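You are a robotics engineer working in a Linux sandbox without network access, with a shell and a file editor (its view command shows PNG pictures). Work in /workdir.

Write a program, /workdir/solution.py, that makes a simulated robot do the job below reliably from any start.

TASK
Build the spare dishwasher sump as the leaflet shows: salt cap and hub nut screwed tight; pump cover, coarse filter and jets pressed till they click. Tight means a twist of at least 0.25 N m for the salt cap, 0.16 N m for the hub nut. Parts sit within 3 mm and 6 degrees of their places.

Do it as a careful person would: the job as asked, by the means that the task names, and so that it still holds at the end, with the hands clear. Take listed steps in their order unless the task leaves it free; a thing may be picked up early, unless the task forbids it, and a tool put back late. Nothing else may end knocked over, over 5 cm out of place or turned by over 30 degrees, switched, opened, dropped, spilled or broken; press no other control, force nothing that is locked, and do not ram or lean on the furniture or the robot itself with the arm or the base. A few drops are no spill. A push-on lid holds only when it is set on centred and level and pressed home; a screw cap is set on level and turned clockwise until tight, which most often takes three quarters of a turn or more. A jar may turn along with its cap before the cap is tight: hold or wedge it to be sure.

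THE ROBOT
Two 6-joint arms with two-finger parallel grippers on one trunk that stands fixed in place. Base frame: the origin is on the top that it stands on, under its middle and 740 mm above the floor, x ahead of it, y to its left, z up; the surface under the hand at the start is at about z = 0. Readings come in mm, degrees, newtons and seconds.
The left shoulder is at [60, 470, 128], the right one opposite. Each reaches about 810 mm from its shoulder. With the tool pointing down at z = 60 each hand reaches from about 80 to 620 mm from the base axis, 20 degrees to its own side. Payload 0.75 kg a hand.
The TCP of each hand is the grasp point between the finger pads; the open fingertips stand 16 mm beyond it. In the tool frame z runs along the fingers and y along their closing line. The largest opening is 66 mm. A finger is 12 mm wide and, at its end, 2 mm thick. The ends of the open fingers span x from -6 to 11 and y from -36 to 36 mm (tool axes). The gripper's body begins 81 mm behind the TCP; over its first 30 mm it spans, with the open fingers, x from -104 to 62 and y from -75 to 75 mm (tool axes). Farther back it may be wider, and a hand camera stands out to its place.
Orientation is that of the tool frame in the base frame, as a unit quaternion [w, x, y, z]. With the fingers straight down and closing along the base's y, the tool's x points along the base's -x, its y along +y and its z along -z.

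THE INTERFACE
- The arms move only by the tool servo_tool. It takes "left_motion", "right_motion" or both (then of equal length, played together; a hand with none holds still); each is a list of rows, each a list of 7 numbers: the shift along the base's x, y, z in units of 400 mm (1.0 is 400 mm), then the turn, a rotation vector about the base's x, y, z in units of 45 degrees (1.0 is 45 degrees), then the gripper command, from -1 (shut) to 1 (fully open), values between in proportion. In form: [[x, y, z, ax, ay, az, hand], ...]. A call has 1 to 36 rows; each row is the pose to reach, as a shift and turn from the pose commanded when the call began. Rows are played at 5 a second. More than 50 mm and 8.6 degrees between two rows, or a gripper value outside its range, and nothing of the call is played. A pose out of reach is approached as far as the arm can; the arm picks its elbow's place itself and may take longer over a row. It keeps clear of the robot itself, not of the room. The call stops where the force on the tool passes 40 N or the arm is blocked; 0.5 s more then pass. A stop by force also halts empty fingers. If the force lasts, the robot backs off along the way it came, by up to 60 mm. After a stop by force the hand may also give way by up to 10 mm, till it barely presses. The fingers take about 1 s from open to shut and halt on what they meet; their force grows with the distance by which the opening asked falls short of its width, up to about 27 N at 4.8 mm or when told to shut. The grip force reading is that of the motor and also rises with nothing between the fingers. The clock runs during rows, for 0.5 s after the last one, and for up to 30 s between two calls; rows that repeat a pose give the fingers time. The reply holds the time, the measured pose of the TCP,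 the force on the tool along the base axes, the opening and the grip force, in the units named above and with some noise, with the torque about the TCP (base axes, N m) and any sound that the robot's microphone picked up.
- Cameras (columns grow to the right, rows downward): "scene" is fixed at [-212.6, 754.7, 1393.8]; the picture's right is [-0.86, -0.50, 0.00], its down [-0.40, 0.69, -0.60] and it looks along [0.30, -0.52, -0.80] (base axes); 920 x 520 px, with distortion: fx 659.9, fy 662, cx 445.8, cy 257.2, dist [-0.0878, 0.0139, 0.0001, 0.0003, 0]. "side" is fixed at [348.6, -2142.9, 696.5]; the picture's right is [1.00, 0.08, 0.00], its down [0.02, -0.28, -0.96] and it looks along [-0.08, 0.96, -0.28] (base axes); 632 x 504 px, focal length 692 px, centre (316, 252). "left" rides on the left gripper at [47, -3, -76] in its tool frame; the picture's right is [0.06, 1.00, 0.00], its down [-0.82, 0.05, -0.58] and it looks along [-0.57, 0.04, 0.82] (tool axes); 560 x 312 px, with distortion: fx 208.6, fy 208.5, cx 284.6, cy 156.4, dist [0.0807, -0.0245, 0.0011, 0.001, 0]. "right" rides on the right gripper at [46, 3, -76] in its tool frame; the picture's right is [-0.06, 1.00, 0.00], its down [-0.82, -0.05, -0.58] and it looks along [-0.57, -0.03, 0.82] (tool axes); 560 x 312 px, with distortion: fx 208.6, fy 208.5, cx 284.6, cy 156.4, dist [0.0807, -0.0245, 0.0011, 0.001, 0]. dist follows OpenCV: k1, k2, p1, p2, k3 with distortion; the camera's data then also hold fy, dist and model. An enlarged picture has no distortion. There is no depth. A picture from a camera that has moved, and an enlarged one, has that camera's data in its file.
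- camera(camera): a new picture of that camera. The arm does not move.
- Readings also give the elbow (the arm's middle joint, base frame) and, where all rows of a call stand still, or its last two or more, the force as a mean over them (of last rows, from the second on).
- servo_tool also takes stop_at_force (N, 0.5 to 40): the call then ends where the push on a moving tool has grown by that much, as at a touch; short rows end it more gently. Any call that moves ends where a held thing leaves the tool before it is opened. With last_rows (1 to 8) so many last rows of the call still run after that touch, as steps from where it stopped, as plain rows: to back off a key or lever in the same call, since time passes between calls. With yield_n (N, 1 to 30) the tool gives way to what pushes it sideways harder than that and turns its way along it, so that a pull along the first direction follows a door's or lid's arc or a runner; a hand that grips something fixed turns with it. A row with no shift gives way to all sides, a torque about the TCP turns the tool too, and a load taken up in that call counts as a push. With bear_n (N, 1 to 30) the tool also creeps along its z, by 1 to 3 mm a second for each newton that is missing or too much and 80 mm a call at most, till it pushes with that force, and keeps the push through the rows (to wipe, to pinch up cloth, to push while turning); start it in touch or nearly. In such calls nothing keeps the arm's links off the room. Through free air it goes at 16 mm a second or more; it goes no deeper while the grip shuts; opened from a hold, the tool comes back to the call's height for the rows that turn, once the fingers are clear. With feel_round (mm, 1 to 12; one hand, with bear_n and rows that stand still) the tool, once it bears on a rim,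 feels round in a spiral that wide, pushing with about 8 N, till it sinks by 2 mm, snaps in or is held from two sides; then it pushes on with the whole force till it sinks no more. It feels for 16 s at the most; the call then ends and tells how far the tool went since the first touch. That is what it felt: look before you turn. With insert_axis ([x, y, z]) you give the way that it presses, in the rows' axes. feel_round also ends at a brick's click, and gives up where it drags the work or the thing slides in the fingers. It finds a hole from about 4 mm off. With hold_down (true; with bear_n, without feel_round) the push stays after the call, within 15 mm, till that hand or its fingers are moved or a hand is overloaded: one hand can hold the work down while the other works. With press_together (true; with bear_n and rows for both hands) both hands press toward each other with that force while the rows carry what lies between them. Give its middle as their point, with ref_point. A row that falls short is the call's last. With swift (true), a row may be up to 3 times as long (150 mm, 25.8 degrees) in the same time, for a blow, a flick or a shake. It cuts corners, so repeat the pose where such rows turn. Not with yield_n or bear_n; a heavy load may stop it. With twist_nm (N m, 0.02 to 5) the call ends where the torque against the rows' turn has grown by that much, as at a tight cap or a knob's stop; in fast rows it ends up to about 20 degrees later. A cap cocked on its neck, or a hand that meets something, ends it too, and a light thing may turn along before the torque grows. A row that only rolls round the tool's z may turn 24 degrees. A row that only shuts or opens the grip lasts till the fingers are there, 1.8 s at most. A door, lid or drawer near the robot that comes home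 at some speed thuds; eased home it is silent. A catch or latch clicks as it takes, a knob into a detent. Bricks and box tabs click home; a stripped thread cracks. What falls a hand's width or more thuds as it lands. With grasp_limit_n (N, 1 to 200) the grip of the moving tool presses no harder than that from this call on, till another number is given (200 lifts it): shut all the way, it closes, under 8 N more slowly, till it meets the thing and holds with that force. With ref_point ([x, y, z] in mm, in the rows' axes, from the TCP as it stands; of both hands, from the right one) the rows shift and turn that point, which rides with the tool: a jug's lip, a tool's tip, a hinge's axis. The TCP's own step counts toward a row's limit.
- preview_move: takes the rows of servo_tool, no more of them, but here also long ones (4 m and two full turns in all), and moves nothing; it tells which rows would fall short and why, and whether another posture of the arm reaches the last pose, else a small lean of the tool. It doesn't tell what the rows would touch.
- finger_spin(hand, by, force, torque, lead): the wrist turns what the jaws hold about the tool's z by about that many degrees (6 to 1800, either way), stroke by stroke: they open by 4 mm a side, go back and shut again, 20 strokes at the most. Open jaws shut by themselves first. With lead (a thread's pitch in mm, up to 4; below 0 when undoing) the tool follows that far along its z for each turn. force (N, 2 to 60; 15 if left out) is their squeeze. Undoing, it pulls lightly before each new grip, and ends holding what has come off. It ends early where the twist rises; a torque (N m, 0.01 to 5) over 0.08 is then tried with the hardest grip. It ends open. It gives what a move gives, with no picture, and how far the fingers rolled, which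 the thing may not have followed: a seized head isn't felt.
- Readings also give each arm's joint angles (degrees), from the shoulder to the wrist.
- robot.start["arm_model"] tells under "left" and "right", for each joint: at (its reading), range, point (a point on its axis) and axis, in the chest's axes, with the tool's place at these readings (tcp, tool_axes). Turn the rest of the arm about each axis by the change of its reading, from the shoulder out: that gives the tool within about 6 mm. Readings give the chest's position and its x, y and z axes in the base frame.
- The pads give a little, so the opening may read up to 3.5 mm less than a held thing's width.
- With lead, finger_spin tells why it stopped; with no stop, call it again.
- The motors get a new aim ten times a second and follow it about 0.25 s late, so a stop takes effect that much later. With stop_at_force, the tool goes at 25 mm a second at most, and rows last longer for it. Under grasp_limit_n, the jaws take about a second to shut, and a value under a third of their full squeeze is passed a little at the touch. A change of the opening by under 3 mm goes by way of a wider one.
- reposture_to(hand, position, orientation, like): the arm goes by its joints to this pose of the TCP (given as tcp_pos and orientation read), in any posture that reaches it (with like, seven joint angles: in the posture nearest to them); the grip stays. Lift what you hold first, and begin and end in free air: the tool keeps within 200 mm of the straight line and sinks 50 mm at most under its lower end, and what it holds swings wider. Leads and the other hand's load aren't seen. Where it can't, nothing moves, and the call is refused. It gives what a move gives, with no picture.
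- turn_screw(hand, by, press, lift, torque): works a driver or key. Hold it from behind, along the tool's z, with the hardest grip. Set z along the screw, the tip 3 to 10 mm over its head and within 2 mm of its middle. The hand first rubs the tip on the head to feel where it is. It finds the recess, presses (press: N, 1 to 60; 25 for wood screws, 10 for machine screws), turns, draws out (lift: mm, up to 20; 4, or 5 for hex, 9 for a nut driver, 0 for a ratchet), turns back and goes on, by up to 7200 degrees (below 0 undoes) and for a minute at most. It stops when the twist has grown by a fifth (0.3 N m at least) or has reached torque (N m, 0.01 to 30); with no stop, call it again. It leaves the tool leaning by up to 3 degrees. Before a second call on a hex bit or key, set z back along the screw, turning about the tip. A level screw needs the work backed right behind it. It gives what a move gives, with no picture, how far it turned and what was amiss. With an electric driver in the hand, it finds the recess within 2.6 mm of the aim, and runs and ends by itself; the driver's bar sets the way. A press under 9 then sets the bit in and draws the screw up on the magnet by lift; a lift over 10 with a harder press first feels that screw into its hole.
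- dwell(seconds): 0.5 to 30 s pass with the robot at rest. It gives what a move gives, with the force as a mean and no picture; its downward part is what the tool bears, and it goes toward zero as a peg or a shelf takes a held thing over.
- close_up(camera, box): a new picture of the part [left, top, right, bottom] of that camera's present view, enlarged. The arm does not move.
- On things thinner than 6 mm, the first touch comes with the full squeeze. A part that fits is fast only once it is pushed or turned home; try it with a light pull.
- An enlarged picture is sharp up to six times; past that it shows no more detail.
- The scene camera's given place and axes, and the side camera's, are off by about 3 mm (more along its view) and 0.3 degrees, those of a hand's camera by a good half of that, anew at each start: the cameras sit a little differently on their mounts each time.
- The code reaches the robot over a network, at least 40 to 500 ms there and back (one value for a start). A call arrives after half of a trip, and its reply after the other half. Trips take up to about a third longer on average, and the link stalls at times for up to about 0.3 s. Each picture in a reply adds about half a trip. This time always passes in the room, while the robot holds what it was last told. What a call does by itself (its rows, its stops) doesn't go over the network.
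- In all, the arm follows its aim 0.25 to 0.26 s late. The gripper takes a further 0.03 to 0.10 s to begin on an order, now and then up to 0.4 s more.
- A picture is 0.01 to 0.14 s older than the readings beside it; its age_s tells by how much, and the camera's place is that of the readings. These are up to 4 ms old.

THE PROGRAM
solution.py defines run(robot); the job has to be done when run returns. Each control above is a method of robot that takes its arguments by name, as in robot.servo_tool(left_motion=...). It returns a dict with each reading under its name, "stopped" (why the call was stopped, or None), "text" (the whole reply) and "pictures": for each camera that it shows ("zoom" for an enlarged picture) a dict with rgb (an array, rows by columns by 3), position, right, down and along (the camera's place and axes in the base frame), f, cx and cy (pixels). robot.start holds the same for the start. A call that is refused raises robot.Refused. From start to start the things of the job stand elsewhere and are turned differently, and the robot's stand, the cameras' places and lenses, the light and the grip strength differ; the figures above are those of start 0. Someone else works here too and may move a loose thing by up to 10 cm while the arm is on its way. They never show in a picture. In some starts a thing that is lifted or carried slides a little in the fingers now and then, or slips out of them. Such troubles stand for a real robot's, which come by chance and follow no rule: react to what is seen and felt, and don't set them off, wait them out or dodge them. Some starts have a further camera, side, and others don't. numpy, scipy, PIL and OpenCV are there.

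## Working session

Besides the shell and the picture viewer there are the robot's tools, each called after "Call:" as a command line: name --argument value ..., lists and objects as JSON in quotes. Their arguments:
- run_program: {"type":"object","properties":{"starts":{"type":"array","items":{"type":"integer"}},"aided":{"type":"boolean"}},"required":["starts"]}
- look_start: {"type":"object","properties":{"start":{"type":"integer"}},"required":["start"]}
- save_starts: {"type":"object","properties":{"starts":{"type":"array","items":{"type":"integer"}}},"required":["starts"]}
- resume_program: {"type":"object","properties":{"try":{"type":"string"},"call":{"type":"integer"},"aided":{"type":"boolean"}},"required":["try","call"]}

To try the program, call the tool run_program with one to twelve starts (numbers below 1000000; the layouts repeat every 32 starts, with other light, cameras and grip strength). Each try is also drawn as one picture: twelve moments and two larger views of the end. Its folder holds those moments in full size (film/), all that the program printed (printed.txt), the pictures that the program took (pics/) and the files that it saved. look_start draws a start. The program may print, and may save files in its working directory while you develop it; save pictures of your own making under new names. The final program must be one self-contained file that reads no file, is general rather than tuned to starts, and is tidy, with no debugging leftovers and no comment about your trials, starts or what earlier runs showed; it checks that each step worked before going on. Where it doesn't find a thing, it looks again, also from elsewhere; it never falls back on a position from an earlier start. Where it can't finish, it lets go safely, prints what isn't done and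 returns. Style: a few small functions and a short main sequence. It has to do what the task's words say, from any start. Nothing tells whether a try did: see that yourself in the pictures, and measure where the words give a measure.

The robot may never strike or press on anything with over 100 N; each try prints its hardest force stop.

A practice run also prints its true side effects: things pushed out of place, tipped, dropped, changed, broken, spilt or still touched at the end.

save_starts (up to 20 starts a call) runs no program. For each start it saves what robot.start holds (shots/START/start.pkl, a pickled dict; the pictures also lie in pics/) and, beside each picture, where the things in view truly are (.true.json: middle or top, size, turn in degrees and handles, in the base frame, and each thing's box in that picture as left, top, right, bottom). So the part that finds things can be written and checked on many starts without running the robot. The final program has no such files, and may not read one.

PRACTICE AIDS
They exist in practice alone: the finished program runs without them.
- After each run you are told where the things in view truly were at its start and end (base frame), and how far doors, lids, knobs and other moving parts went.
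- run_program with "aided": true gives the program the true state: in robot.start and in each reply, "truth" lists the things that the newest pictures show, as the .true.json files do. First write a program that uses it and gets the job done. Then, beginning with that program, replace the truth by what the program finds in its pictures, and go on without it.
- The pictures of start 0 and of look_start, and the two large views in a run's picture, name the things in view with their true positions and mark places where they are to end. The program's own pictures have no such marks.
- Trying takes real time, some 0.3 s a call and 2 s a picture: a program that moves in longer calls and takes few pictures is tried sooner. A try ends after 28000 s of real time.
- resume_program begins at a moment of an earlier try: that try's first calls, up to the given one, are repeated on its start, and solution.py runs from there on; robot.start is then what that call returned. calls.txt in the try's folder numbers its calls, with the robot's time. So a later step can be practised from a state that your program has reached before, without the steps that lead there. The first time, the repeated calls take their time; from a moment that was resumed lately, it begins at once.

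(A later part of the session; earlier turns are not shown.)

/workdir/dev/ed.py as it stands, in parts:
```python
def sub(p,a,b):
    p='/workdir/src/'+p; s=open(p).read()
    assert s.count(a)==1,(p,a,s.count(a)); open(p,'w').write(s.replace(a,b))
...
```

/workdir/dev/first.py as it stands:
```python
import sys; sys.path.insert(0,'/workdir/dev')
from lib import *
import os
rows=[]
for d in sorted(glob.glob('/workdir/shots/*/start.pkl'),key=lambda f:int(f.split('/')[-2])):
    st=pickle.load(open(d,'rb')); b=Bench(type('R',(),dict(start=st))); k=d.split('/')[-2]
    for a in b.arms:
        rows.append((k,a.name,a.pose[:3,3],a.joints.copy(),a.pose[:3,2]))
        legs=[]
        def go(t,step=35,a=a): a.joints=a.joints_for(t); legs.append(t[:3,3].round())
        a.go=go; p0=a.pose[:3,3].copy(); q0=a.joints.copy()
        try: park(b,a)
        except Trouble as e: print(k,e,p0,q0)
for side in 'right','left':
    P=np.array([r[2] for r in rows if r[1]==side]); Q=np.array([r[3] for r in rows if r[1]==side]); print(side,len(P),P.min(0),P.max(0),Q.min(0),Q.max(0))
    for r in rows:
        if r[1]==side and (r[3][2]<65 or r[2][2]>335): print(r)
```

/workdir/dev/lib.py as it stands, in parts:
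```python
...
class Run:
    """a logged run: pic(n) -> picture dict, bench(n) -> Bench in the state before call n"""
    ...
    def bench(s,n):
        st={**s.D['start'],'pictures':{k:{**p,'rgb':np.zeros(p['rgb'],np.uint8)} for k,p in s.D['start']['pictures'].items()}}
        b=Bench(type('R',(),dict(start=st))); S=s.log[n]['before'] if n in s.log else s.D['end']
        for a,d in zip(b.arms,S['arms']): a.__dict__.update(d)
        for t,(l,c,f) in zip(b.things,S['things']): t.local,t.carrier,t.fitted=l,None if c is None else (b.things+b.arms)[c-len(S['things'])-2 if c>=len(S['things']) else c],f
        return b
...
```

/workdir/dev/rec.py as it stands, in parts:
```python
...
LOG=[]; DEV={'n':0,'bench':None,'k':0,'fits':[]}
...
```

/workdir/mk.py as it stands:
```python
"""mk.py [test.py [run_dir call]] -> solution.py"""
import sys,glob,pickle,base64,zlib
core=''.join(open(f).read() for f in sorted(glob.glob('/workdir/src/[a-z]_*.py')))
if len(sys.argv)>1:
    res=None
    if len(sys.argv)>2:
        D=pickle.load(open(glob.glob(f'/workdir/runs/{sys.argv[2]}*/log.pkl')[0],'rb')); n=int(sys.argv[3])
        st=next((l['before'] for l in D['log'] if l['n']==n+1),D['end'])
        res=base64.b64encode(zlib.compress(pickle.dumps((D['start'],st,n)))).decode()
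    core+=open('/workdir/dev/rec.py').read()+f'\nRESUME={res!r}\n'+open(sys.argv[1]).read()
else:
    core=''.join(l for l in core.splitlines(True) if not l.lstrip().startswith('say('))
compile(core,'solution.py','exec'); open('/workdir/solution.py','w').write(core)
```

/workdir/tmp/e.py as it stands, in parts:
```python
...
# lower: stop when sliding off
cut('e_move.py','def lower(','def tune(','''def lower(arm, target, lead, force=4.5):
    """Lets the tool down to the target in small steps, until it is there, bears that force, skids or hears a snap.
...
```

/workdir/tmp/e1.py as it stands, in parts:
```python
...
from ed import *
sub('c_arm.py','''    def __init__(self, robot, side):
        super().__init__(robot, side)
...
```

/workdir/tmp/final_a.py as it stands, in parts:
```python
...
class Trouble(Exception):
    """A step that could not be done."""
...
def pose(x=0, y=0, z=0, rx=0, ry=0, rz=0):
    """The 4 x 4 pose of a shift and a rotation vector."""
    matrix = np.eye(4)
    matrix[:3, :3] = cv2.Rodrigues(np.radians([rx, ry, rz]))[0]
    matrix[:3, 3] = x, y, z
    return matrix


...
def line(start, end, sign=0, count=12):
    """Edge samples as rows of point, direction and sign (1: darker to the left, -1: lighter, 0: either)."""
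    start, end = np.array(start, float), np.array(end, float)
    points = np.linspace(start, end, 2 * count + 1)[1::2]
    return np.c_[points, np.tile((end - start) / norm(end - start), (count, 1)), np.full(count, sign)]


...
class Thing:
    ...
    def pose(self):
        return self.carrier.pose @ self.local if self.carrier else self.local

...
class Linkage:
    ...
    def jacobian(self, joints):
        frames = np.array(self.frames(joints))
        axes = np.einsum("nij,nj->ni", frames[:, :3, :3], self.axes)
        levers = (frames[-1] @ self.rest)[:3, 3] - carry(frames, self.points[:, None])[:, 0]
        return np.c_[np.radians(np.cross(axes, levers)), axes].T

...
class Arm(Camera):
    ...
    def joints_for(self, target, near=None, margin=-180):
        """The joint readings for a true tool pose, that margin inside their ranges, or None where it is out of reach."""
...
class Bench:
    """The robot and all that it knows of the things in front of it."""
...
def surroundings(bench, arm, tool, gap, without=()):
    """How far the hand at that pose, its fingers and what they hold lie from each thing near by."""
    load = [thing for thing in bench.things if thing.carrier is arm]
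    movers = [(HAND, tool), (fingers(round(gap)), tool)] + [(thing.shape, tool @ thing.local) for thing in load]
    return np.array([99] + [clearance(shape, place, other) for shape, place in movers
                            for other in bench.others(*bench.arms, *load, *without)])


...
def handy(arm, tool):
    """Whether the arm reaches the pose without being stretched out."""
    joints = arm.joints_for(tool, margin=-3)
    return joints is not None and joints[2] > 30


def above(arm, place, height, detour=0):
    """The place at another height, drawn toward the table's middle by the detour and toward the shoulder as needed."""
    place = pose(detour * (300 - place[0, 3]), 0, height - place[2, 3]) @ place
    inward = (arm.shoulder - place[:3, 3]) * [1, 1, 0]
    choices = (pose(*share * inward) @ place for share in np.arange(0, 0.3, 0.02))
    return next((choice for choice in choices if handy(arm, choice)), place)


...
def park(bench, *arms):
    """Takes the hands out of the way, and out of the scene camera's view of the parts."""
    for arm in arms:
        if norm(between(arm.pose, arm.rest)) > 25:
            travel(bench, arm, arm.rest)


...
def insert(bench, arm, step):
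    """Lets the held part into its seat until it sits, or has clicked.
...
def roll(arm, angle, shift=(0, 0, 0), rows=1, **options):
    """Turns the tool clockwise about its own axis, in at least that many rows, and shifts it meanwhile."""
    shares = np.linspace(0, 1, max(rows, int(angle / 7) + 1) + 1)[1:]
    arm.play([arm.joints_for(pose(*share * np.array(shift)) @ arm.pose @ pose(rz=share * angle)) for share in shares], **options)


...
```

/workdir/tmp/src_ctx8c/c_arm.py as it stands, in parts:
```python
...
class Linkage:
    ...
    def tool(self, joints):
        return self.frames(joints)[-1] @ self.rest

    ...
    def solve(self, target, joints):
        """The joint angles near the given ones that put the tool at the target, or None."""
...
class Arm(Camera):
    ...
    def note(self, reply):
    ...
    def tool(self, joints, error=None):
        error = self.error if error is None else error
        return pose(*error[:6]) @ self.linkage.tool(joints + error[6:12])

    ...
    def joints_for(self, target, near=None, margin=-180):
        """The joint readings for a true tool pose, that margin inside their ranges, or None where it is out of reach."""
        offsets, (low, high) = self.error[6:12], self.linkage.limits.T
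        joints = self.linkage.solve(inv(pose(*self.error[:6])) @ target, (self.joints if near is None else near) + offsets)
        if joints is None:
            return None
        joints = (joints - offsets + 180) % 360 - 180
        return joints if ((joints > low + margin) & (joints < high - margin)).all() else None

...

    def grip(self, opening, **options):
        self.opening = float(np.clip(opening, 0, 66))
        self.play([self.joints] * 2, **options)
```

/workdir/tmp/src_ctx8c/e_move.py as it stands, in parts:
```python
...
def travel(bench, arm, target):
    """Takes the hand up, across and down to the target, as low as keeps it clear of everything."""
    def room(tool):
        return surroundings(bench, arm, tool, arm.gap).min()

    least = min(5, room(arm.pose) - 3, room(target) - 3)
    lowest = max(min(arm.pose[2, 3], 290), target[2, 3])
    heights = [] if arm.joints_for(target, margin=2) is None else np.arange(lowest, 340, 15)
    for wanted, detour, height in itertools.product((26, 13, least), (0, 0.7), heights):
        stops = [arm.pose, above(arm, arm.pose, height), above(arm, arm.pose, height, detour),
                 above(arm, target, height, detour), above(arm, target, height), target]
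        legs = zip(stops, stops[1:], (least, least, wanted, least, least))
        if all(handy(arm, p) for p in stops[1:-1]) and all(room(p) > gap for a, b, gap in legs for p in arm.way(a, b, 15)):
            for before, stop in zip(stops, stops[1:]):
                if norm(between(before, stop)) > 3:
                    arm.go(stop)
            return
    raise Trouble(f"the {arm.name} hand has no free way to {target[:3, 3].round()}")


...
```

```bash
cd /workdir && grep -n -A60 "PLAN coarse" runs/035_start2023/say.txt | head -90 | cut -c1-220; cat dev/steps.py
```

```text
36:[242] PLAN coarse filter 7.9 left 12
37-[245] TROUBLE the left hand was stopped on its way to [132. 120. 335.]
38:[245] PLAN coarse filter 9.2 right 12
39-[249] TROUBLE the right hand has no free way to [137.  98. 125.]
40:[249] PLAN coarse filter 20.1 left 12
41-[255] look43 coarse filter [ 0.86 -2.32 -0.76  0.    0.    0.  ] 0.72
42-[258] look36 coarse filter [-0.03  0.14 -0.74  0.    0.    0.  ] 0.66
43-[267] look33 coarse filter [ 0.14 -0.19 -0.78  0.    0.    0.  ] 0.67
44-[276] hold coarse filter 39.7 [ 1.97  0.03  0.84 -0.02 -0.23 -0.  ] 0.53 0
45-[293] seated coarse filter [1.53 0.25 0.36] 2.7 snap
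46-[297] check coarse filter [ 0.22  0.39  1.19 -0.2  -1.43 -0.  ] 0.55 snap base [ 378.43 -103.83    4.37]
47-[297] PLAN salt seal 19.5 right 0
48-[304] look43 salt seal [-3.22  1.79 -1.06  0.    0.    0.  ] 0.92
49-[307] look36 salt seal [-0.23  0.17 -0.93  0.    0.    0.  ] 0.9
50-[315] look33 salt seal [ 0.34 -0.37 -0.56  0.    0.    0.  ] 0.89
51-[322] hold salt seal 54.6 [ 0.96 -0.2   0.72 -0.04 -0.53 -0.01] 0.85 0
52-[337] seated salt seal [ 0.24  0.33 -1.01] 5.0 
53-[341] check salt seal [-0.34 -0.16 -1.03  1.18 -1.9   0.  ] 0.91  base [ 382.02 -103.51    4.2 ]
54-[341] PLAN salt cap 10.0 right 0
55-[346] look43 salt cap [-6.46  2.88 -0.7   0.    0.    0.  ] 0.64
56-[349] look36 salt cap [-0.03 -0.28 -0.86  0.    0.    0.  ] 0.61
57-[359] look33 salt cap [-0.41 -0.09 -0.23  0.    0.    0.  ] 0.64
58-[366] hold salt cap 54.6 [ 0.62 -0.15  0.39 -0.   -0.39  0.  ] 0.7 0
59-[377] seated salt cap [0.38 0.08 8.31] 10.8 
60-[378] roll 153.3 157.9 0.057 [-5.2, -3.7, 2.1] [ 431.39 -196.99   70.8 ] 55.0 
61-[386] regrip [ 0.3   0.09  1.26 -0.09 -0.12 -0.11] height 7.1
62-[388] roll 160 4.0 0.075 [-0.4, -0.8, 0.4] [ 431.8  -195.7    78.64] 54.7 
63-[389] roll 154.0 157.9 0.061 [5.4, 5.5, 4.3] [ 431.59 -196.31   77.34] 54.7 
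64-[396] regrip [-0.52  0.31 -0.3  -0.01  0.13 -0.21] height 4.6
65-[398] roll 160 3.9 -0.03 [-4.2, -2.3, 0.8] [ 432.01 -195.39   71.3 ] 54.6 
66-[399] roll 154.1 158.3 0.058 [-4.0, -2.3, 5.9] [ 428.55 -199.17   69.31] 54.6 
67-[408] regrip [ 0.5  -0.53  0.7   0.11  0.02 -0.19] height 2.1
68-[410] roll 160 5.5 0.107 [-6.3, -4.2, -0.3] [ 427.42 -198.32   72.29] 54.5 
69-[411] roll 152.5 156.2 0.28 [-10.2, -9.1, 0.3] [ 429.97 -197.16   71.5 ] 54.5 
70-[412] roll 1 157.2 0.403 [-8.1, -7.7, 0.2] [ 429.97 -197.16   71.5 ] 54.3 
71-[413] roll 1 157.7 0.434 [-7.3, -6.6, 0.3] [ 429.97 -197.16   71.5 ] 54.3 
72-[417] check salt cap [-0.17 -0.21 -0.92  0.24  0.59  0.  ] 0.79  base [ 379.24 -105.94    3.67]
73-[417] PLAN thrust ring 2.9 right 0
74-[421] look43 thrust ring [-1.35  3.53 -1.18  0.    0.    0.  ] 0.88
75-[424] look36 thrust ring [ 0.02 -0.12 -0.88  0.    0.    0.  ] 0.85
76-[432] look33 thrust ring [ 0.08 -0.12 -0.91  0.    0.    0.  ] 0.84
77-[439] hold thrust ring 30.8 [-0.33 -0.08  1.09 -0.13  0.09 -0.01] 0.81 0
78-[457] seated thrust ring [ 0.13  0.3  -1.49] 7.4 
79-[462] check thrust ring [-0.19  0.1  -0.45 -0.1  -0.77  0.  ] 0.8  base [ 380.75 -104.56    3.66]
80-[462] PLAN spray arm 0.6 right 0
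81-[467] look43 spray arm [-0.15  2.61 -0.67  0.    0.   -0.01] 0.72
82-[470] look36 spray arm [-0.07 -0.14 -0.25  0.    0.   -0.06] 0.66
83-[483] look33 spray arm [-0.14 -0.17  0.44  0.    0.    0.04] 0.6
84-[486] STOPPED stopped in row 1 (right hand): the held thing left the tool; the commanded pose is now the measured one
85-[486] TROUBLE the right hand was stopped on its way to [ 172. -104.  188.]
86-[491] PLAN spray arm 0.6 right 0
87-[495] look43 spray arm [-0.14  2.3  -0.35  0.    0.   -0.04] 0.74
88-[498] look36 spray arm [-0.   -0.02 -0.    0.    0.   -0.01] 0.68
89-[512] look33 spray arm [-0.27  0.1   0.37  0.    0.   -0.14] 0.61
90-[519] hold spray arm 43.3 [ 0.02 -0.39 -0.44  0.06 -0.74 -0.47] 0.62 0
91-[539] seated spray arm [ 0.33  0.67 -0.91] 10.6 
92-[544] check spray arm [-0.04  0.08 -0.29 -0.28 -0.15  0.08] 0.62  base [ 379.97 -105.14    3.61]
93-[544] PLAN hub washer 21.9 right 0
94-[549] look43 hub washer [-2.67  3.52 -0.45  0.    0.    0.  ] 0.92
95-[552] look36 hub washer [-0.2  -0.15 -0.41  0.    0.    0.  ] 0.91
96-[560] look33 hub washer [-0.08  0.27 -0.79  0.    0.    0.  ] 0.9
97-[567] hold hub washer 26.5 [-0.3  -0.15  0.77  0.01 -0.44 -0.01] 0.68 0
98-[579] seated hub washer [ 0.14  0.45 -0.22] 6.9 
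99-[583] check hub washer [ 0.11 -0.3   0.22  0.29 -0.1   0.  ] 0.84  base [ 380.62 -104.43    3.5 ]
100-[583] PLAN hub nut 16.0 left 0
import sys; sys.path.insert(0,'/workdir/dev')
from lib import *
R=Run(sys.argv[1]); lo,hi=int(sys.argv[2]),int(sys.argv[3])
for n in range(lo,hi+1):
    l=R.log.get(n)
    if not l: continue
    extra=' | '.join(x for x in l['r']['text'].split('\n') if not x.startswith(('left_','right_','chest','clock','left joints','right joints','stops so far')))
    if l['name'] in('camera','close_up'): print(n,l['name'],l['stack'][-3:-1]); continue
    b=R.bench(n+1); side='left' if 'left_motion' in l['kw'] or l['kw'].get('hand')=='left' else 'right'; a=b.arms[side=='left']
    held=[t for t in b.things if t.carrier is a]; T=inv(b.base.pose)@(held[0].pose if held else a.pose)
    row=np.array(l['kw'].get(side+'_motion',[[0]*7])[-1])
    print(n,l['stack'][-3][:6],side[0],np.round(row[:3]*400,1),'P' if held else 'T',np.round(T[:3,3],1),np.round(np.degrees(T[:2,2]),1),'F',l['r'][side+'_force'],l['r'][side+'_finger_gap'],extra[:150])
```

```bash
cd /workdir && python3 - <<'E'
import sys; sys.path.insert(0,'/workdir/dev')
from lib import *
R=Run('035_start2023')
for n in range(240,258):
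    l=R.log[n]
    if l['name']!='servo_tool': print(n,l['name']); continue
    side='left' if 'left_motion' in l['kw'] else 'right'; b=R.bench(n+1); a=b.arms[side=='left']
    extra=' | '.join(x for x in l['r']['text'].split('\n') if not x.startswith(('left_','right_','chest','clock','left joints','right joints','stops so far')))
    row=np.array(l['kw'][side+'_motion']); print(n,l['stack'][-4:-1],side,len(row),np.round(row[-1,:3]*400),np.round(row[-1,3:6]*45),a.pose[:3,3].round(),a.joints.round(),extra[:400])
for t in b.things:
    if t.pose is not None and t.name=='coarse filter': print(t.pose)
print([a.error for a in b.arms])
E
python3 dev/steps.py 035_start2023 483 492
```

```text
240 ['let_go', 'lift', 'go'] left 6 [-0.  0. 50.] [-0.  0. -1.] [349. -19. 101.] [  58.   45.   44.    4.   93. -129.] 
241 camera
242 close_up
243 ['fetch', 'pick', 'grip'] left 2 [0. 0. 0.] [0. 0. 0.] [349. -19. 103.] [  58.   45.   44.    4.   93. -129.] 
244 ['pick', 'travel', 'go'] left 9 [-66. 107. 232.] [ 0. -1. -3.] [292.  79. 334.] [  58.   27.   29.    4.  126. -129.] left hand out of reach, approached as far as the arm can: row 8 (row 8: joint 5 at its end (1 is at the shoulder); short by 6.0 mm and 0.0 degrees)
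245 ['pick', 'travel', 'go'] left 19 [-159.   41.    3.] [ 20. -10. 113.] [197. 104. 337.] [ 68.  15.  49.   3. 126. -53.] left hand out of reach, approached as far as the arm can: row 11 (row 11: joint 5 at its end (1 is at the shoulder); short by 5.0 mm and 3.0 degrees)
246 ['park', 'travel', 'go'] left 3 [ -1.  -1. -47.] [-0.  0.  1.] [196. 106. 290.] [ 69.  10.  65.   3. 115. -52.] 
247 ['park', 'travel', 'go'] left 21 [113. 487.   0.] [ -2.  -4. 124.] [301. 616. 294.] [-36. -12.  91.   6. 106. -32.] 
248 ['park', 'travel', 'go'] left 3 [  4.  -1. -39.] [ 1. -0.  1.] [307. 618. 255.] [-35. -13.  99.   6.  97. -31.] 
249 ['fetch', 'pick', 'grip'] right 2 [0. 0. 0.] [0. 0. 0.] [ 291. -425.  274.] [ 14. -25. 105.  -1.  99.  13.] 
250 ['fetch', 'pick', 'grip'] left 2 [0. 0. 0.] [0. 0. 0.] [306. 617. 255.] [-35. -13.  99.   6.  97. -31.] 
251 ['pick', 'travel', 'go'] left 2 [-4. -0. -0.] [ 0. -0.  0.] [304. 617. 255.] [-35. -14.  99.   6.  97. -32.] 
252 ['pick', 'travel', 'go'] left 18 [ -59. -497.   -2.] [  12.    9. -106.] [246.  98. 254.] [ 65.  16.  64.  -3. 112. -39.] 
253 ['pick', 'travel', 'go'] left 5 [-111.    1.    2.] [ 2. -0. -0.] [136.  92. 250.] [ 80.  11.  72.  -1. 111. -24.] 
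254 ['pick', 'travel', 'go'] left 5 [  -2.    6. -124.] [-1.  0.  3.] [134. 103. 134.] [ 79.  10.  96.   0.  87. -21.] 
255 close_up
256 ['fetch', 'pick', 'grip'] left 2 [0. 0. 0.] [0. 0. 0.] [134. 103. 134.] [ 79.  10.  96.   0.  87. -21.] 
257 ['fetch', 'pick', 'go'] left 3 [  1.  -8. -39.] [ 1. -0.  0.] [135.  96.  97.] [ 79.  14.  98.   0.  82. -21.] 
[[ -0.26   0.97   0.   136.29]
 [ -0.97  -0.26   0.    99.92]
 [  0.     0.     1.     0.  ]
 [  0.     0.     0.     1.  ]]
[array([ 12.21, -11.03,   1.68,  -0.08,  -0.03,  -0.05,  -0.74,   0.07,   0.4 ,   2.13,  -0.3 ,  -0.19,  -3.53,   1.73,   1.78,  -0.07,   0.14,  -0.  ]), array([-2.97, -9.66,  1.76, -0.08,  0.26, -0.58,  1.3 ,  0.08,  0.04, -5.39, -3.13, -1.26, -1.75,  1.62,  0.45,  0.2 ,  0.2 , -0.08])]
483 close_up ['sight', 'shoot']
484 grip_p r [0. 0. 0.] P [-205.8   17.5    0. ] [-0. -0.] F [1.1, 7.0, 9.4] 43.0 
485 lift r [ 0.3 -0.3 35.1] P [-208.4    9.7   21.5] [0.7 2.1] F [-0.7, 0.8, -7.4] 44.3 
486 travel r [  0.8  -1.2 147.9] T [-207.2   17.3   47.4] [-0.3 -1.2] F [0.6, 1.7, 4.6] 0.0 stopped in row 1 (right hand): the held thing left the tool; the commanded pose is now the measured one
487 recove r [0. 0. 0.] T [-207.1   17.2   47. ] [-0.3 -1.2] F [0.1, 0.7, 1.7] 56.0 
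488 lift r [ 0.4 -0.4 45.1] T [-207.9   12.4   78.4] [-0.7 -3.1] F [0.7, 0.7, -6.3] 56.0 
489 travel r [  0.1  -1.4 191.7] T [-207.2   15.1  279.3] [-0.6 -2. ] F [-2.3, -10.6, -8.1] 56.0 
490 travel r [ 116.1 -326.    -9.7] T [-109.7 -310.8  272.6] [-0.7  1.2] F [5.9, 2.1, 5.9] 56.0 
491 close_up ['fetch', 'find']
492 pick r [0. 0. 0.] T [-110.  -310.9  272.4] [-0.7  1.2] F [-2.4, -0.3, -1.1] 66.1 
```

View /workdir/runs/035_start2023/film.png

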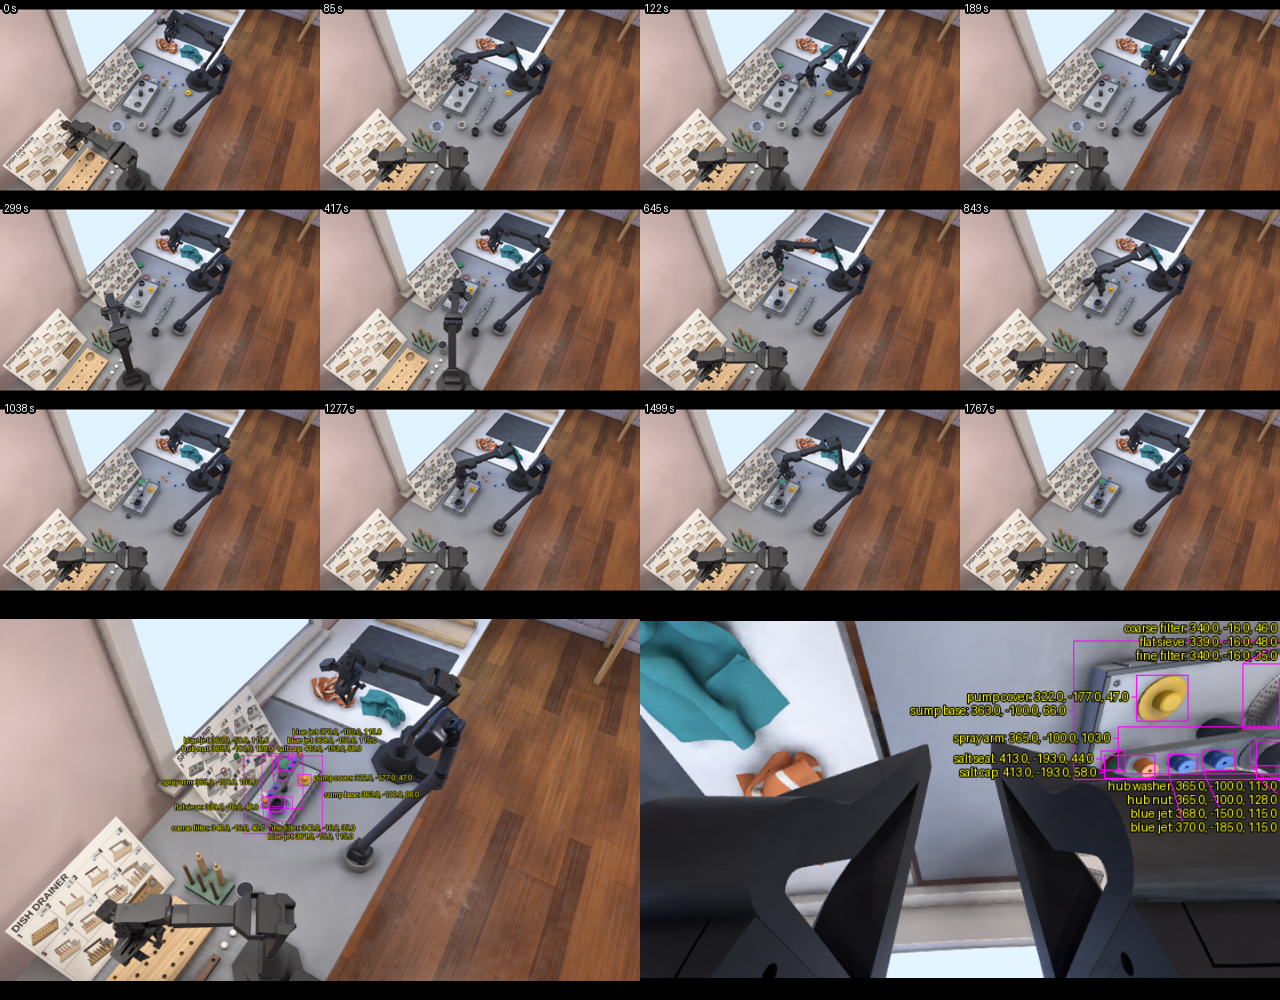

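```bash
cd /workdir && cat runs/033_start2022/printed.txt; python3 - <<'E'
import sys; sys.path.insert(0,'/workdir/dev')
from lib import *
for k in 2022,1060,1041,1042,20:
    st=pickle.load(open(f'/workdir/shots/{k}/start.pkl','rb')); b=Bench(type('R',(),dict(start=st)))
    a=b.arms[1]; print(k,a.pose[:3,3],a.joints,a.pose[:3,2],a.linkage.limits.tolist())
    print(' rest',a.joints_for(a.rest,margin=2), 'room',surroundings(b,a,a.pose,66).min())
    for h in 255,270,285,300:
        p=above(a,a.pose,h); print(h,p[:3,3],handy(a,p),a.joints_for(p))
E
cat dev/ed.py
```

```text
Stopped: the left hand has no free way to [305. 615. 255.]. Not fitted: pump impeller, pump cover, fine filter, flat sieve, coarse filter, salt seal, salt cap, thrust ring, spray arm, hub washer, hub nut, orange jet, blue jet, blue jet, blue jet, blue jet, orange jet.
2022 [288.4  -2.7 224.4] [ 64.22  51.46   7.25   0.   122.19  63.94] [-0.01  0.01 -1.  ] [[-175.0, 175.0], [-104.0, 70.0], [2.0, 178.0], [-175.0, 175.0], [-105.0, 126.0], [-175.0, 175.0]]
 rest None room 99.0
255 [288.4  -2.7 255. ] False None
270 [288.4  -2.7 270. ] False None
285 [288.4  -2.7 285. ] False None
300 [288.4  -2.7 300. ] False None
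1060 [288.5  -1.3 225.1] [ 64.15  46.11  17.86  -0.   116.93  63.76] [-0.01  0.01 -1.  ] [[-175.0, 175.0], [-104.0, 70.0], [2.0, 178.0], [-175.0, 175.0], [-105.0, 126.0], [-175.0, 175.0]]
 rest [-30.56 -13.96  99.91  -0.03  94.11 -30.61] room 99.0
255 [274.79  26.99 255.  ] True [ 64.16  33.94  34.34  -0.   112.62  63.76]
270 [270.22  36.42 270.  ] True [ 64.16  32.08  34.54  -0.   114.29  63.76]
285 [265.65  45.85 285.  ] True [ 64.16  30.47  34.21  -0.   116.22  63.76]
300 [261.08  55.28 300.  ] True [ 64.16  29.15  33.32  -0.   118.43  63.76]
1041 [288.3  -0.7 224.6] [ 64.14  45.07  20.01  -0.06 115.91  63.73] [-0.01  0.02 -1.  ] [[-175.0, 175.0], [-104.0, 70.0], [2.0, 178.0], [-175.0, 175.0], [-105.0, 126.0], [-175.0, 175.0]]
 rest [-30.62 -13.92  99.91  -0.02  94.05 -30.67] room 99.0
255 [274.6   27.54 255.  ] True [ 64.15  33.72  34.77  -0.05 112.51  63.74]
270 [270.04  36.95 270.  ] True [ 64.15  31.86  34.95  -0.06 114.18  63.74]
285 [265.47  46.36 285.  ] True [ 64.15  30.27  34.61  -0.06 116.12  63.73]
300 [260.9   55.77 300.  ] True [ 64.15  28.94  33.72  -0.06 118.33  63.73]
1042 [288.4  -2.3 224.5] [ 64.14  46.87  16.52   0.12 117.56  63.92] [-0.01  0.01 -1.  ] [[-175.0, 175.0], [-104.0, 70.0], [2.0, 178.0], [-175.0, 175.0], [-105.0, 126.0], [-175.0, 175.0]]
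 rest [-30.62 -13.92  99.89  -0.03  94.08 -30.66] room 99.0
255 [274.69  26.03 255.  ] True [ 64.14  34.27  33.77   0.11 112.9   63.91]
270 [270.12  35.48 270.  ] True [ 64.14  32.39  34.     0.11 114.55  63.91]
285 [265.55  44.92 285.  ] True [ 64.14  30.78  33.69   0.11 116.48  63.92]
300 [260.98  54.36 300.  ] True [ 64.14  29.46  32.81   0.12 118.68  63.92]
20 [288.   -2.3 224.6] [ 64.25  47.32  15.58  -0.05 118.08  63.83] [-0.01  0.02 -1.  ] [[-175.0, 175.0], [-104.0, 70.0], [2.0, 178.0], [-175.0, 175.0], [-105.0, 126.0], [-175.0, 175.0]]
 rest [-30.6  -13.93  99.9   -0.02  94.06 -30.65] room 99.0
255 [274.31  26.05 255.  ] True [ 64.25  34.34  33.63  -0.05 113.01  63.84]
270 [269.75  35.49 270.  ] True [ 64.25  32.46  33.86  -0.05 114.66  63.84]
285 [265.19  44.94 285.  ] True [ 64.25  30.85  33.55  -0.05 116.58  63.84]
300 [260.63  54.39 300.  ] True [ 64.25  29.53  32.67  -0.05 118.79  63.84]
def sub(p,a,b):
    p='/workdir/src/'+p; s=open(p).read()
    assert s.count(a)==1,(p,a,s.count(a)); open(p,'w').write(s.replace(a,b))
def cut(p,a,b,new):
    p='/workdir/src/'+p; s=open(p).read(); i=s.index(a); j=s.index(b,i) if b else len(s); open(p,'w').write(s[:i]+new+s[j:])
```

```bash
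cd /workdir && python3 - <<'E'
import sys; sys.path.insert(0,'/workdir/dev')
from lib import *
st=pickle.load(open(f'/workdir/shots/2022/start.pkl','rb')); b=Bench(type('R',(),dict(start=st)))
a=b.arms[1]
print(st['left_joint angles'],a.linkage.used)
for e in range(0,30,2):
    q=a.joints.copy(); q[2]=e; print(e,np.linalg.det(a.linkage.jacobian(q)).round(2))
q=a.joints.copy(); q[2]=40
print(a.joints_for(a.pose,q), a.joints_for(a.rest,q))
for k in sorted(glob.glob('/workdir/shots/*/start.pkl')):
    st=pickle.load(open(k,'rb'))
    if st['left_joint angles'][3]<60 or st['right_joint angles'][3]<60: print(k,st['left_joint angles'],st['right_joint angles'],st['left_tcp_pos'])
print(len(glob.glob('/workdir/shots/*/start.pkl')))
E
```

```text
[64.2, 50.0, 0.0, 10.2, 0.0, 120.7, 64.0] [0, 1, 3, 4, 5, 6]
0 -40.73
2 -33.97
4 -26.98
6 -19.76
8 -12.35
10 -4.76
12 2.98
14 10.85
16 18.83
18 26.88
20 35.0
22 43.14
24 51.29
26 59.42
28 67.5
[ 64.22  47.51  15.22   0.   118.17  63.94] [-30.6  -13.94  99.86  -0.03  94.13 -30.65]
/workdir/shots/1041/start.pkl [64.1, 45.6, 0.0, 18.8, 0.0, 116.6, 63.8] [35.4, -17.8, 0.0, 89.1, -0.1, 109.4, 35.3] [288.3, -0.7, 224.6]
/workdir/shots/1042/start.pkl [64.2, 47.2, 0.0, 15.8, 0.0, 117.9, 64.0] [2.3, -7.0, 0.0, 83.7, -0.2, 104.1, 2.1] [288.4, -2.3, 224.5]
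/workdir/shots/1060/start.pkl [64.1, 46.0, 0.0, 18.0, 0.0, 116.9, 63.8] [16.0, -18.5, 0.0, 102.0, -0.1, 97.1, 15.9] [288.5, -1.3, 225.1]
/workdir/shots/20/start.pkl [64.2, 47.5, 0.0, 15.3, 0.0, 118.3, 63.9] [35.9, -12.0, 0.0, 80.6, -0.2, 112.3, 35.8] [288.0, -2.3, 224.6]
/workdir/shots/2022/start.pkl [64.2, 50.0, 0.0, 10.2, 0.0, 120.7, 64.0] [24.4, -23.5, 0.0, 96.3, 0.0, 108.0, 24.3] [288.4, -2.7, 224.4]
114
```

```bash
cd /workdir && cp -r src tmp/src_ctx9a && python3 - <<'E'
import sys; sys.path.insert(0,'/workdir/dev')
from ed import *
sub('c_arm.py','''        offsets, (low, high) = self.error[6:12], self.linkage.limits.T
        joints = self.linkage.solve(inv(pose(*self.error[:6])) @ target, (self.joints if near is None else near) + offsets)
''','''        offsets, (low, high) = self.error[6:12], self.linkage.limits.T
        near = (self.joints if near is None else near) + offsets
        near[2] = max(near[2], 25)                  # keeps the elbow from bending the wrong way
        joints = self.linkage.solve(inv(pose(*self.error[:6])) @ target, near)
''')
E
cat > tests/park.py <<'E'
def test(b):
    try: park(b,*b.arms)
    except Trouble as e: print(e)
    for l in LOG:
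        if l['name']=='servo_tool':
            print(l['r']['left_joint angles'],l['r']['left_tcp_pos'],[x for x in l['r']['text'].split('\n') if 'reach' in x or 'stopped' in x])
E
python3 mk.py tests/park.py; python3 dev/first.py | head
```

```text
right 114 [ 246.6 -490.1  247.8] [ 407.8 -301.8  356. ] [ -4.29 -28.33  78.62  -0.28  93.65  -4.36] [ 36.26  -0.64 112.47   0.24 115.35  36.06]
('5', 'right', array([ 323.5, -391.3,  341.7]), array([ 16.76, -11.67,  80.68,  -0.13, 111.8 ,  16.56]), array([-0.01, -0.01, -1.  ]))
('13', 'right', array([ 265.6, -323.6,  336.2]), array([ 35.47, -16.23,  86.11,  -0.02, 110.89,  35.3 ]), array([-0.01, -0.01, -1.  ]))
('14', 'right', array([ 328.6, -414.4,  341.6]), array([ 11.74, -11.86,  80.88,  -0.09, 111.74,  11.67]), array([-0.01, -0.  , -1.  ]))
('15', 'right', array([ 275.5, -360.6,  350. ]), array([ 26.84, -17.27,  84.21,   0.08, 113.71,  26.71]), array([-0.01, -0.  , -1.  ]))
('20', 'right', array([ 280.8, -310.7,  343.9]), array([ 35.93, -12.06,  80.62,  -0.18, 112.18,  35.69]), array([-0.01, -0.01, -1.  ]))
('1000', 'right', array([ 270.9, -318.6,  352.5]), array([ 35.76, -13.78,  80.46,  -0.08, 114.  ,  35.57]), array([-0.01, -0.01, -1.  ]))
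('1011', 'right', array([ 312.3, -475.5,  352.5]), array([ -1.16, -14.98,  81.57,  -0.15, 114.24,  -1.27]), array([-0.01, -0.  , -1.  ]))
('1012', 'right', array([ 338.8, -423.4,  337.2]), array([  9.62, -10.57,  80.49,  -0.23, 110.86,   9.6 ]), array([-0.01, -0.01, -1.  ]))
('1013', 'right', array([ 261.3, -326.4,  349.2]), array([ 35.43, -16.3 ,  83.52,   0.09, 113.48,  35.19]), array([-0.01, -0.01, -1.  ]))
```

Call:
run_program --starts '[2022]'

```text
start 2022: the program ran to its end; ended at 10 s after 5 calls; force stops 0; side effects: none; picture: runs/036_start2022/film.png
truly, at the start (base frame, mm): sump base middle [329.0, -83.0, 66.0], turned -90.0 degrees; pump impeller middle [200.0, -296.0, 14.0], turned -85.0 degrees; fine filter middle [196.0, 92.0, 25.0], turned -83.0 degrees; flat sieve middle [358.0, 184.0, 8.0], turned -101.0 degrees; salt seal middle [425.0, -274.0, 4.0], turned -88.0 degrees; thrust ring middle [302.0, -282.0, 5.0], turned -85.0 degrees; spray arm middle [189.0, -91.0, 12.0], turned -94.0 degrees; hub washer middle [446.0, -184.0, 4.0], turned -92.0 degrees; pump cover middle [178.0, -371.0, 14.0], turned -79.0 degrees; coarse filter middle [228.0, 208.0, 32.0], turned -94.0 degrees; salt cap middle [521.0, -394.0, 10.0], turned -94.0 degrees; hub nut middle [460.0, 103.0, 10.0], turned -87.0 degrees; blue jet middle [246.0, -376.0, 8.0], turned -88.0 degrees; blue jet middle [269.0, -328.0, 8.0], turned -67.0 degrees; blue jet middle [366.0, -296.0, 8.0], turned -70.0 degrees; blue jet middle [319.0, -337.0, 8.0], turned -103.0 degrees
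truly, at the end (base frame, mm): sump base middle [329.0, -83.0, 66.0], turned -90.0 degrees; pump impeller middle [200.0, -296.0, 14.0], turned -85.0 degrees; fine filter middle [196.0, 92.0, 25.0], turned -83.0 degrees; flat sieve middle [358.0, 184.0, 8.0], turned -101.0 degrees; salt seal middle [425.0, -274.0, 4.0], turned -88.0 degrees; thrust ring middle [302.0, -282.0, 5.0], turned -85.0 degrees; spray arm middle [189.0, -91.0, 12.0], turned -94.0 degrees; hub washer middle [446.0, -184.0, 4.0], turned -92.0 degrees; pump cover middle [178.0, -371.0, 14.0], turned -79.0 degrees; coarse filter middle [228.0, 208.0, 32.0], turned -94.0 degrees; salt cap middle [521.0, -394.0, 10.0], turned -94.0 degrees; hub nut middle [460.0, 103.0, 10.0], turned -87.0 degrees; blue jet middle [246.0, -376.0, 8.0], turned -88.0 degrees; blue jet middle [269.0, -328.0, 8.0], turned -67.0 degrees; blue jet middle [366.0, -296.0, 8.0], turned -70.0 degrees; blue jet middle [319.0, -337.0, 8.0], turned -103.0 degrees
the left hand was stopped on its way to [305. 615. 255.]
[64.2, 50.4, 0.0, 8.6, -0.1, 121.5, 64.0] [288.4, -2.2, 228.0] []
[64.2, 50.6, 0.0, 8.3, -0.1, 121.6, 64.0] [288.4, -2.2, 228.1] []
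[64.2, 50.6, 0.0, 8.2, -0.1, 121.7, 64.0] [288.3, -2.2, 228.1] []
[64.3, 51.7, 0.0, 2.0, -0.1, 125.6, 64.0] [284.8, 4.9, 244.7] []
[61.5, 50.8, 0.0, 1.4, -0.2, 125.8, 61.5] [306.2, 18.5, 255.7] ['stopped in row 19 (left hand): the arm was blocked; the commanded pose is now the measured one']
calls 5 cpu 0
```

```bash
cd /workdir && python3 - <<'E'
import sys; sys.path.insert(0,'/workdir/dev')
from ed import *
sub('c_arm.py','''    def grip(self, opening, **options):
''','''    def bend(self, target):
        """Moves the tool joint by joint, as an arm that is stretched out cannot follow a straight line."""
        joints, like = self.joints_for(target), np.zeros(7)
        if joints is None:
            raise Trouble(f"the {self.name} arm is at the end of its reach")
        reading, like[self.linkage.used] = self.linkage.tool(joints), joints
        turn = np.roll(Rotation.from_matrix(reading[:3, :3]).as_quat(), 1)
        self.note(self.robot.reposture_to(hand=self.name, position=reading[:3, 3].tolist(), orientation=turn.tolist(),
                                          like=like.tolist()))

    def grip(self, opening, **options):
''')
sub('e_move.py','''    least = min(5, room(arm.pose) - 3, room(target) - 3)
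''','''    if arm.joints[2] < 18:
        arm.bend(above(arm, arm.pose, arm.pose[2, 3] + 40))
    least = min(5, room(arm.pose) - 3, room(target) - 3)
''')
E
cat > tests/park.py <<'E'
def test(b):
    try: park(b,*b.arms)
    except Trouble as e: print(e)
    for l in LOG:
        print(l['name'],l['r']['left_joint angles'],l['r']['left_tcp_pos'],[x for x in l['r']['text'].split('\n') if 'reach' in x or 'stopped' in x])
E
python3 mk.py tests/park.py
```

```text
(no output)
```

Call:
run_program --starts '[2022,1042]'

```text
start 2022: the program ran to its end; ended at 12 s after 6 calls; force stops 0; side effects: none; picture: runs/037_start2022/film.png
truly, at the start (base frame, mm): sump base middle [329.0, -83.0, 66.0], turned -90.0 degrees; pump impeller middle [200.0, -296.0, 14.0], turned -85.0 degrees; fine filter middle [196.0, 92.0, 25.0], turned -83.0 degrees; flat sieve middle [358.0, 184.0, 8.0], turned -101.0 degrees; salt seal middle [425.0, -274.0, 4.0], turned -88.0 degrees; thrust ring middle [302.0, -282.0, 5.0], turned -85.0 degrees; spray arm middle [189.0, -91.0, 12.0], turned -94.0 degrees; hub washer middle [446.0, -184.0, 4.0], turned -92.0 degrees; pump cover middle [178.0, -371.0, 14.0], turned -79.0 degrees; coarse filter middle [228.0, 208.0, 32.0], turned -94.0 degrees; salt cap middle [521.0, -394.0, 10.0], turned -94.0 degrees; hub nut middle [460.0, 103.0, 10.0], turned -87.0 degrees; blue jet middle [246.0, -376.0, 8.0], turned -88.0 degrees; blue jet middle [269.0, -328.0, 8.0], turned -67.0 degrees; blue jet middle [366.0, -296.0, 8.0], turned -70.0 degrees; blue jet middle [319.0, -337.0, 8.0], turned -103.0 degrees
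truly, at the end (base frame, mm): sump base middle [329.0, -83.0, 66.0], turned -90.0 degrees; pump impeller middle [200.0, -296.0, 14.0], turned -85.0 degrees; fine filter middle [196.0, 92.0, 25.0], turned -83.0 degrees; flat sieve middle [358.0, 184.0, 8.0], turned -101.0 degrees; salt seal middle [425.0, -274.0, 4.0], turned -88.0 degrees; thrust ring middle [302.0, -282.0, 5.0], turned -85.0 degrees; spray arm middle [189.0, -91.0, 12.0], turned -94.0 degrees; hub washer middle [446.0, -184.0, 4.0], turned -92.0 degrees; pump cover middle [178.0, -371.0, 14.0], turned -79.0 degrees; coarse filter middle [228.0, 208.0, 32.0], turned -94.0 degrees; salt cap middle [521.0, -394.0, 10.0], turned -94.0 degrees; hub nut middle [460.0, 103.0, 10.0], turned -87.0 degrees; blue jet middle [246.0, -376.0, 8.0], turned -88.0 degrees; blue jet middle [269.0, -328.0, 8.0], turned -67.0 degrees; blue jet middle [366.0, -296.0, 8.0], turned -70.0 degrees; blue jet middle [319.0, -337.0, 8.0], turned -103.0 degrees
the left hand was stopped on its way to [305. 615. 255.]
servo_tool [64.2, 50.3, 0.0, 8.9, -0.1, 121.4, 64.0] [288.3, -2.2, 227.9] []
servo_tool [64.2, 50.6, 0.0, 8.3, -0.1, 121.6, 64.0] [288.4, -2.2, 228.1] []
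servo_tool [64.2, 50.6, 0.0, 8.2, -0.1, 121.7, 64.0] [288.3, -2.2, 228.1] []
reposture_to [64.3, 51.6, 0.0, 2.5, -0.1, 125.6, 64.0] [284.6, 5.2, 243.7] []
servo_tool [64.3, 51.6, 0.0, 2.4, -0.1, 125.6, 64.0] [284.6, 5.2, 244.0] []
servo_tool [63.4, 51.3, 0.0, 2.0, -0.2, 125.6, 63.2] [291.7, 9.4, 248.8] ['stopped in row 19 (left hand): the arm was blocked; the commanded pose is now the measured one']
calls 6 cpu 0

start 1042: the program ran to its end; ended at 10 s after 6 calls; force stops 0; side effects: none; picture: runs/037_start1042/film.png
truly, at the start (base frame, mm): sump base middle [339.0, -86.0, 66.0], turned -92.0 degrees; pump impeller middle [191.0, -274.0, 14.0], turned -89.0 degrees; fine filter middle [190.0, 101.0, 25.0], turned -79.0 degrees; flat sieve middle [347.0, 199.0, 8.0], turned -94.0 degrees; salt seal middle [445.0, -329.0, 4.0], turned -92.0 degrees; thrust ring middle [290.0, -267.0, 5.0], turned -93.0 degrees; spray arm middle [184.0, -98.0, 12.0], turned -82.0 degrees; hub washer middle [403.0, -267.0, 4.0], turned -92.0 degrees; pump cover middle [183.0, -359.0, 14.0], turned -82.0 degrees; coarse filter middle [130.0, 194.0, 32.0], turned -126.0 degrees; salt cap middle [563.0, -365.0, 10.0], turned -51.0 degrees; hub nut middle [458.0, 145.0, 10.0], turned -89.0 degrees; blue jet middle [292.0, -341.0, 8.0], turned -114.0 degrees; blue jet middle [335.0, -427.0, 8.0], turned -61.0 degrees; blue jet middle [282.0, -382.0, 8.0], turned -104.0 degrees; blue jet middle [245.0, -261.0, 8.0], turned -101.0 degrees
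truly, at the end (base frame, mm): sump base middle [339.0, -86.0, 66.0], turned -92.0 degrees; pump impeller middle [191.0, -274.0, 14.0], turned -89.0 degrees; fine filter middle [190.0, 101.0, 25.0], turned -79.0 degrees; flat sieve middle [347.0, 199.0, 8.0], turned -94.0 degrees; salt seal middle [445.0, -329.0, 4.0], turned -92.0 degrees; thrust ring middle [290.0, -267.0, 5.0], turned -93.0 degrees; spray arm middle [184.0, -98.0, 12.0], turned -82.0 degrees; hub washer middle [403.0, -267.0, 4.0], turned -92.0 degrees; pump cover middle [183.0, -359.0, 14.0], turned -82.0 degrees; coarse filter middle [130.0, 194.0, 32.0], turned -126.0 degrees; salt cap middle [563.0, -365.0, 10.0], turned -51.0 degrees; hub nut middle [458.0, 145.0, 10.0], turned -89.0 degrees; blue jet middle [292.0, -341.0, 8.0], turned -114.0 degrees; blue jet middle [335.0, -427.0, 8.0], turned -61.0 degrees; blue jet middle [282.0, -382.0, 8.0], turned -104.0 degrees; blue jet middle [245.0, -261.0, 8.0], turned -101.0 degrees
servo_tool [64.2, 47.2, 0.0, 16.0, 0.0, 117.9, 64.0] [288.3, -2.2, 223.5] []
servo_tool [64.2, 47.2, 0.0, 16.0, 0.0, 117.9, 64.0] [288.3, -2.2, 223.6] []
servo_tool [64.2, 47.2, 0.0, 16.0, 0.0, 117.9, 64.0] [288.3, -2.2, 223.6] []
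reposture_to [64.2, 33.4, 0.0, 36.4, 0.0, 113.1, 64.0] [271.1, 31.7, 249.6] []
servo_tool [64.2, 33.1, 0.0, 35.0, 0.0, 114.1, 64.0] [270.6, 33.8, 259.3] []
servo_tool [-31.7, -13.1, 0.0, 98.2, 1.0, 96.5, -31.8] [303.1, 616.1, 259.6] []
calls 6 cpu 0
```

```bash
cd /workdir && python3 - <<'E'
import sys; sys.path.insert(0,'/workdir/dev')
from lib import *
for r in '037_start2022','037_start1042':
    R=Run(r)
    l=R.log[4]; print(l['kw']); print(l['r']['text'])
E
```

```text
{'hand': 'left', 'position': [270.1277816609117, 35.11645198242371, 264.39967766534744], 'orientation': [-0.002999906996616754, 0.001999938009589847, 0.999969001441409, 0.0069997830138296205], 'like': [64.2192473700785, 31.529347276202827, 0.0, 36.628006638166994, 0.0004118475509926611, 112.74432255093029, 63.94360917122279]}
clock: 5.1
left_tcp_pos: [284.6, 5.2, 243.7]
left_orientation: [0.003, 0.002, 1.0, -0.003]
left_force: [6.0, -12.1, 4.0]
left_torque: [-1.48, -0.71, -0.05]
left_finger_gap: 66.3
left_gripper_force: 0.0
left_joint angles: [64.3, 51.6, 0.0, 2.5, -0.1, 125.6, 64.0]
left_elbow: [175.7, 224.7, 270.7]
right_tcp_pos: [293.4, -425.1, 274.3]
right_orientation: [0.009, -0.002, 1.0, 0.002]
right_force: [1.1, 0.3, 6.1]
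right_torque: [0.02, 0.29, 0.05]
right_finger_gap: 66.1
right_gripper_force: 0.0
right_joint angles: [10.8, -23.0, 0.0, 104.0, 0.1, 98.0, 10.6]
right_elbow: [-0.1, -481.4, 427.2]
chest position: [-0.0, -0.0, 127.9]
chest axes: [[1.0, 0.0, 0.0], [0.0, 1.0, 0.0], [0.0, 0.0, 1.0]]
{'hand': 'left', 'position': [270.1199643346672, 35.47607297833822, 264.4999491096705], 'orientation': [-0.003999862666917384, 0.0019999292523368573, 0.9999655017881683, 0.006999758222110386], 'like': [64.13732319895598, 31.42149484526479, 0.0, 36.84054712037258, 0.11103190558688425, 112.68231330971298, 63.91058161859601]}
clock: 4.8
left_tcp_pos: [271.1, 31.7, 249.6]
left_orientation: [-0.011, 0.002, 1.0, 0.023]
left_force: [7.9, -18.8, 9.1]
left_torque: [0.21, -0.01, 0.0]
left_finger_gap: 65.9
left_gripper_force: 0.1
left_joint angles: [64.2, 33.4, 0.0, 36.4, 0.0, 113.1, 64.0]
left_elbow: [152.5, 275.0, 345.0]
right_tcp_pos: [289.2, -425.1, 269.4]
right_orientation: [0.0, 0.001, 1.0, -0.001]
right_force: [5.9, 0.7, 4.2]
right_torque: [-0.13, 0.22, -0.01]
right_finger_gap: 66.1
right_gripper_force: 0.1
right_joint angles: [11.1, -23.2, 0.0, 105.1, 0.0, 98.1, 11.2]
right_elbow: [-0.1, -483.1, 429.9]
chest position: [-0.1, -0.1, 128.1]
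chest axes: [[1.0, 0.0, 0.0], [0.0, 1.0, 0.0], [0.0, 0.0, 1.0]]
```

```bash
cd /workdir && cat > tests/park.py <<'E'
def test(b):
    a=b.arms[1]
    def show(tag):
        r=a.reply; print(tag,r['clock'],r['left_joint angles'],r['left_tcp_pos'],[x for x in r['text'].split('\n') if not x.startswith(('left_','right_','chest','clock'))])
    park(b,b.arms[0]); a.note(b.arms[0].reply); show('start')
    p0=a.pose
    for share in .15,.3,.5:
        inward=(a.shoulder-p0[:3,3])*[1,1,0]
        T=pose(*share*inward+[0,0,40])@p0
        print(a.joints_for(T))
        try: a.bend(T)
        except Exception as e: print(repr(e))
        show('bend%.2f'%share)
        if a.joints[2]>20: break
E
python3 mk.py tests/park.py
```

```text
(no output)
```

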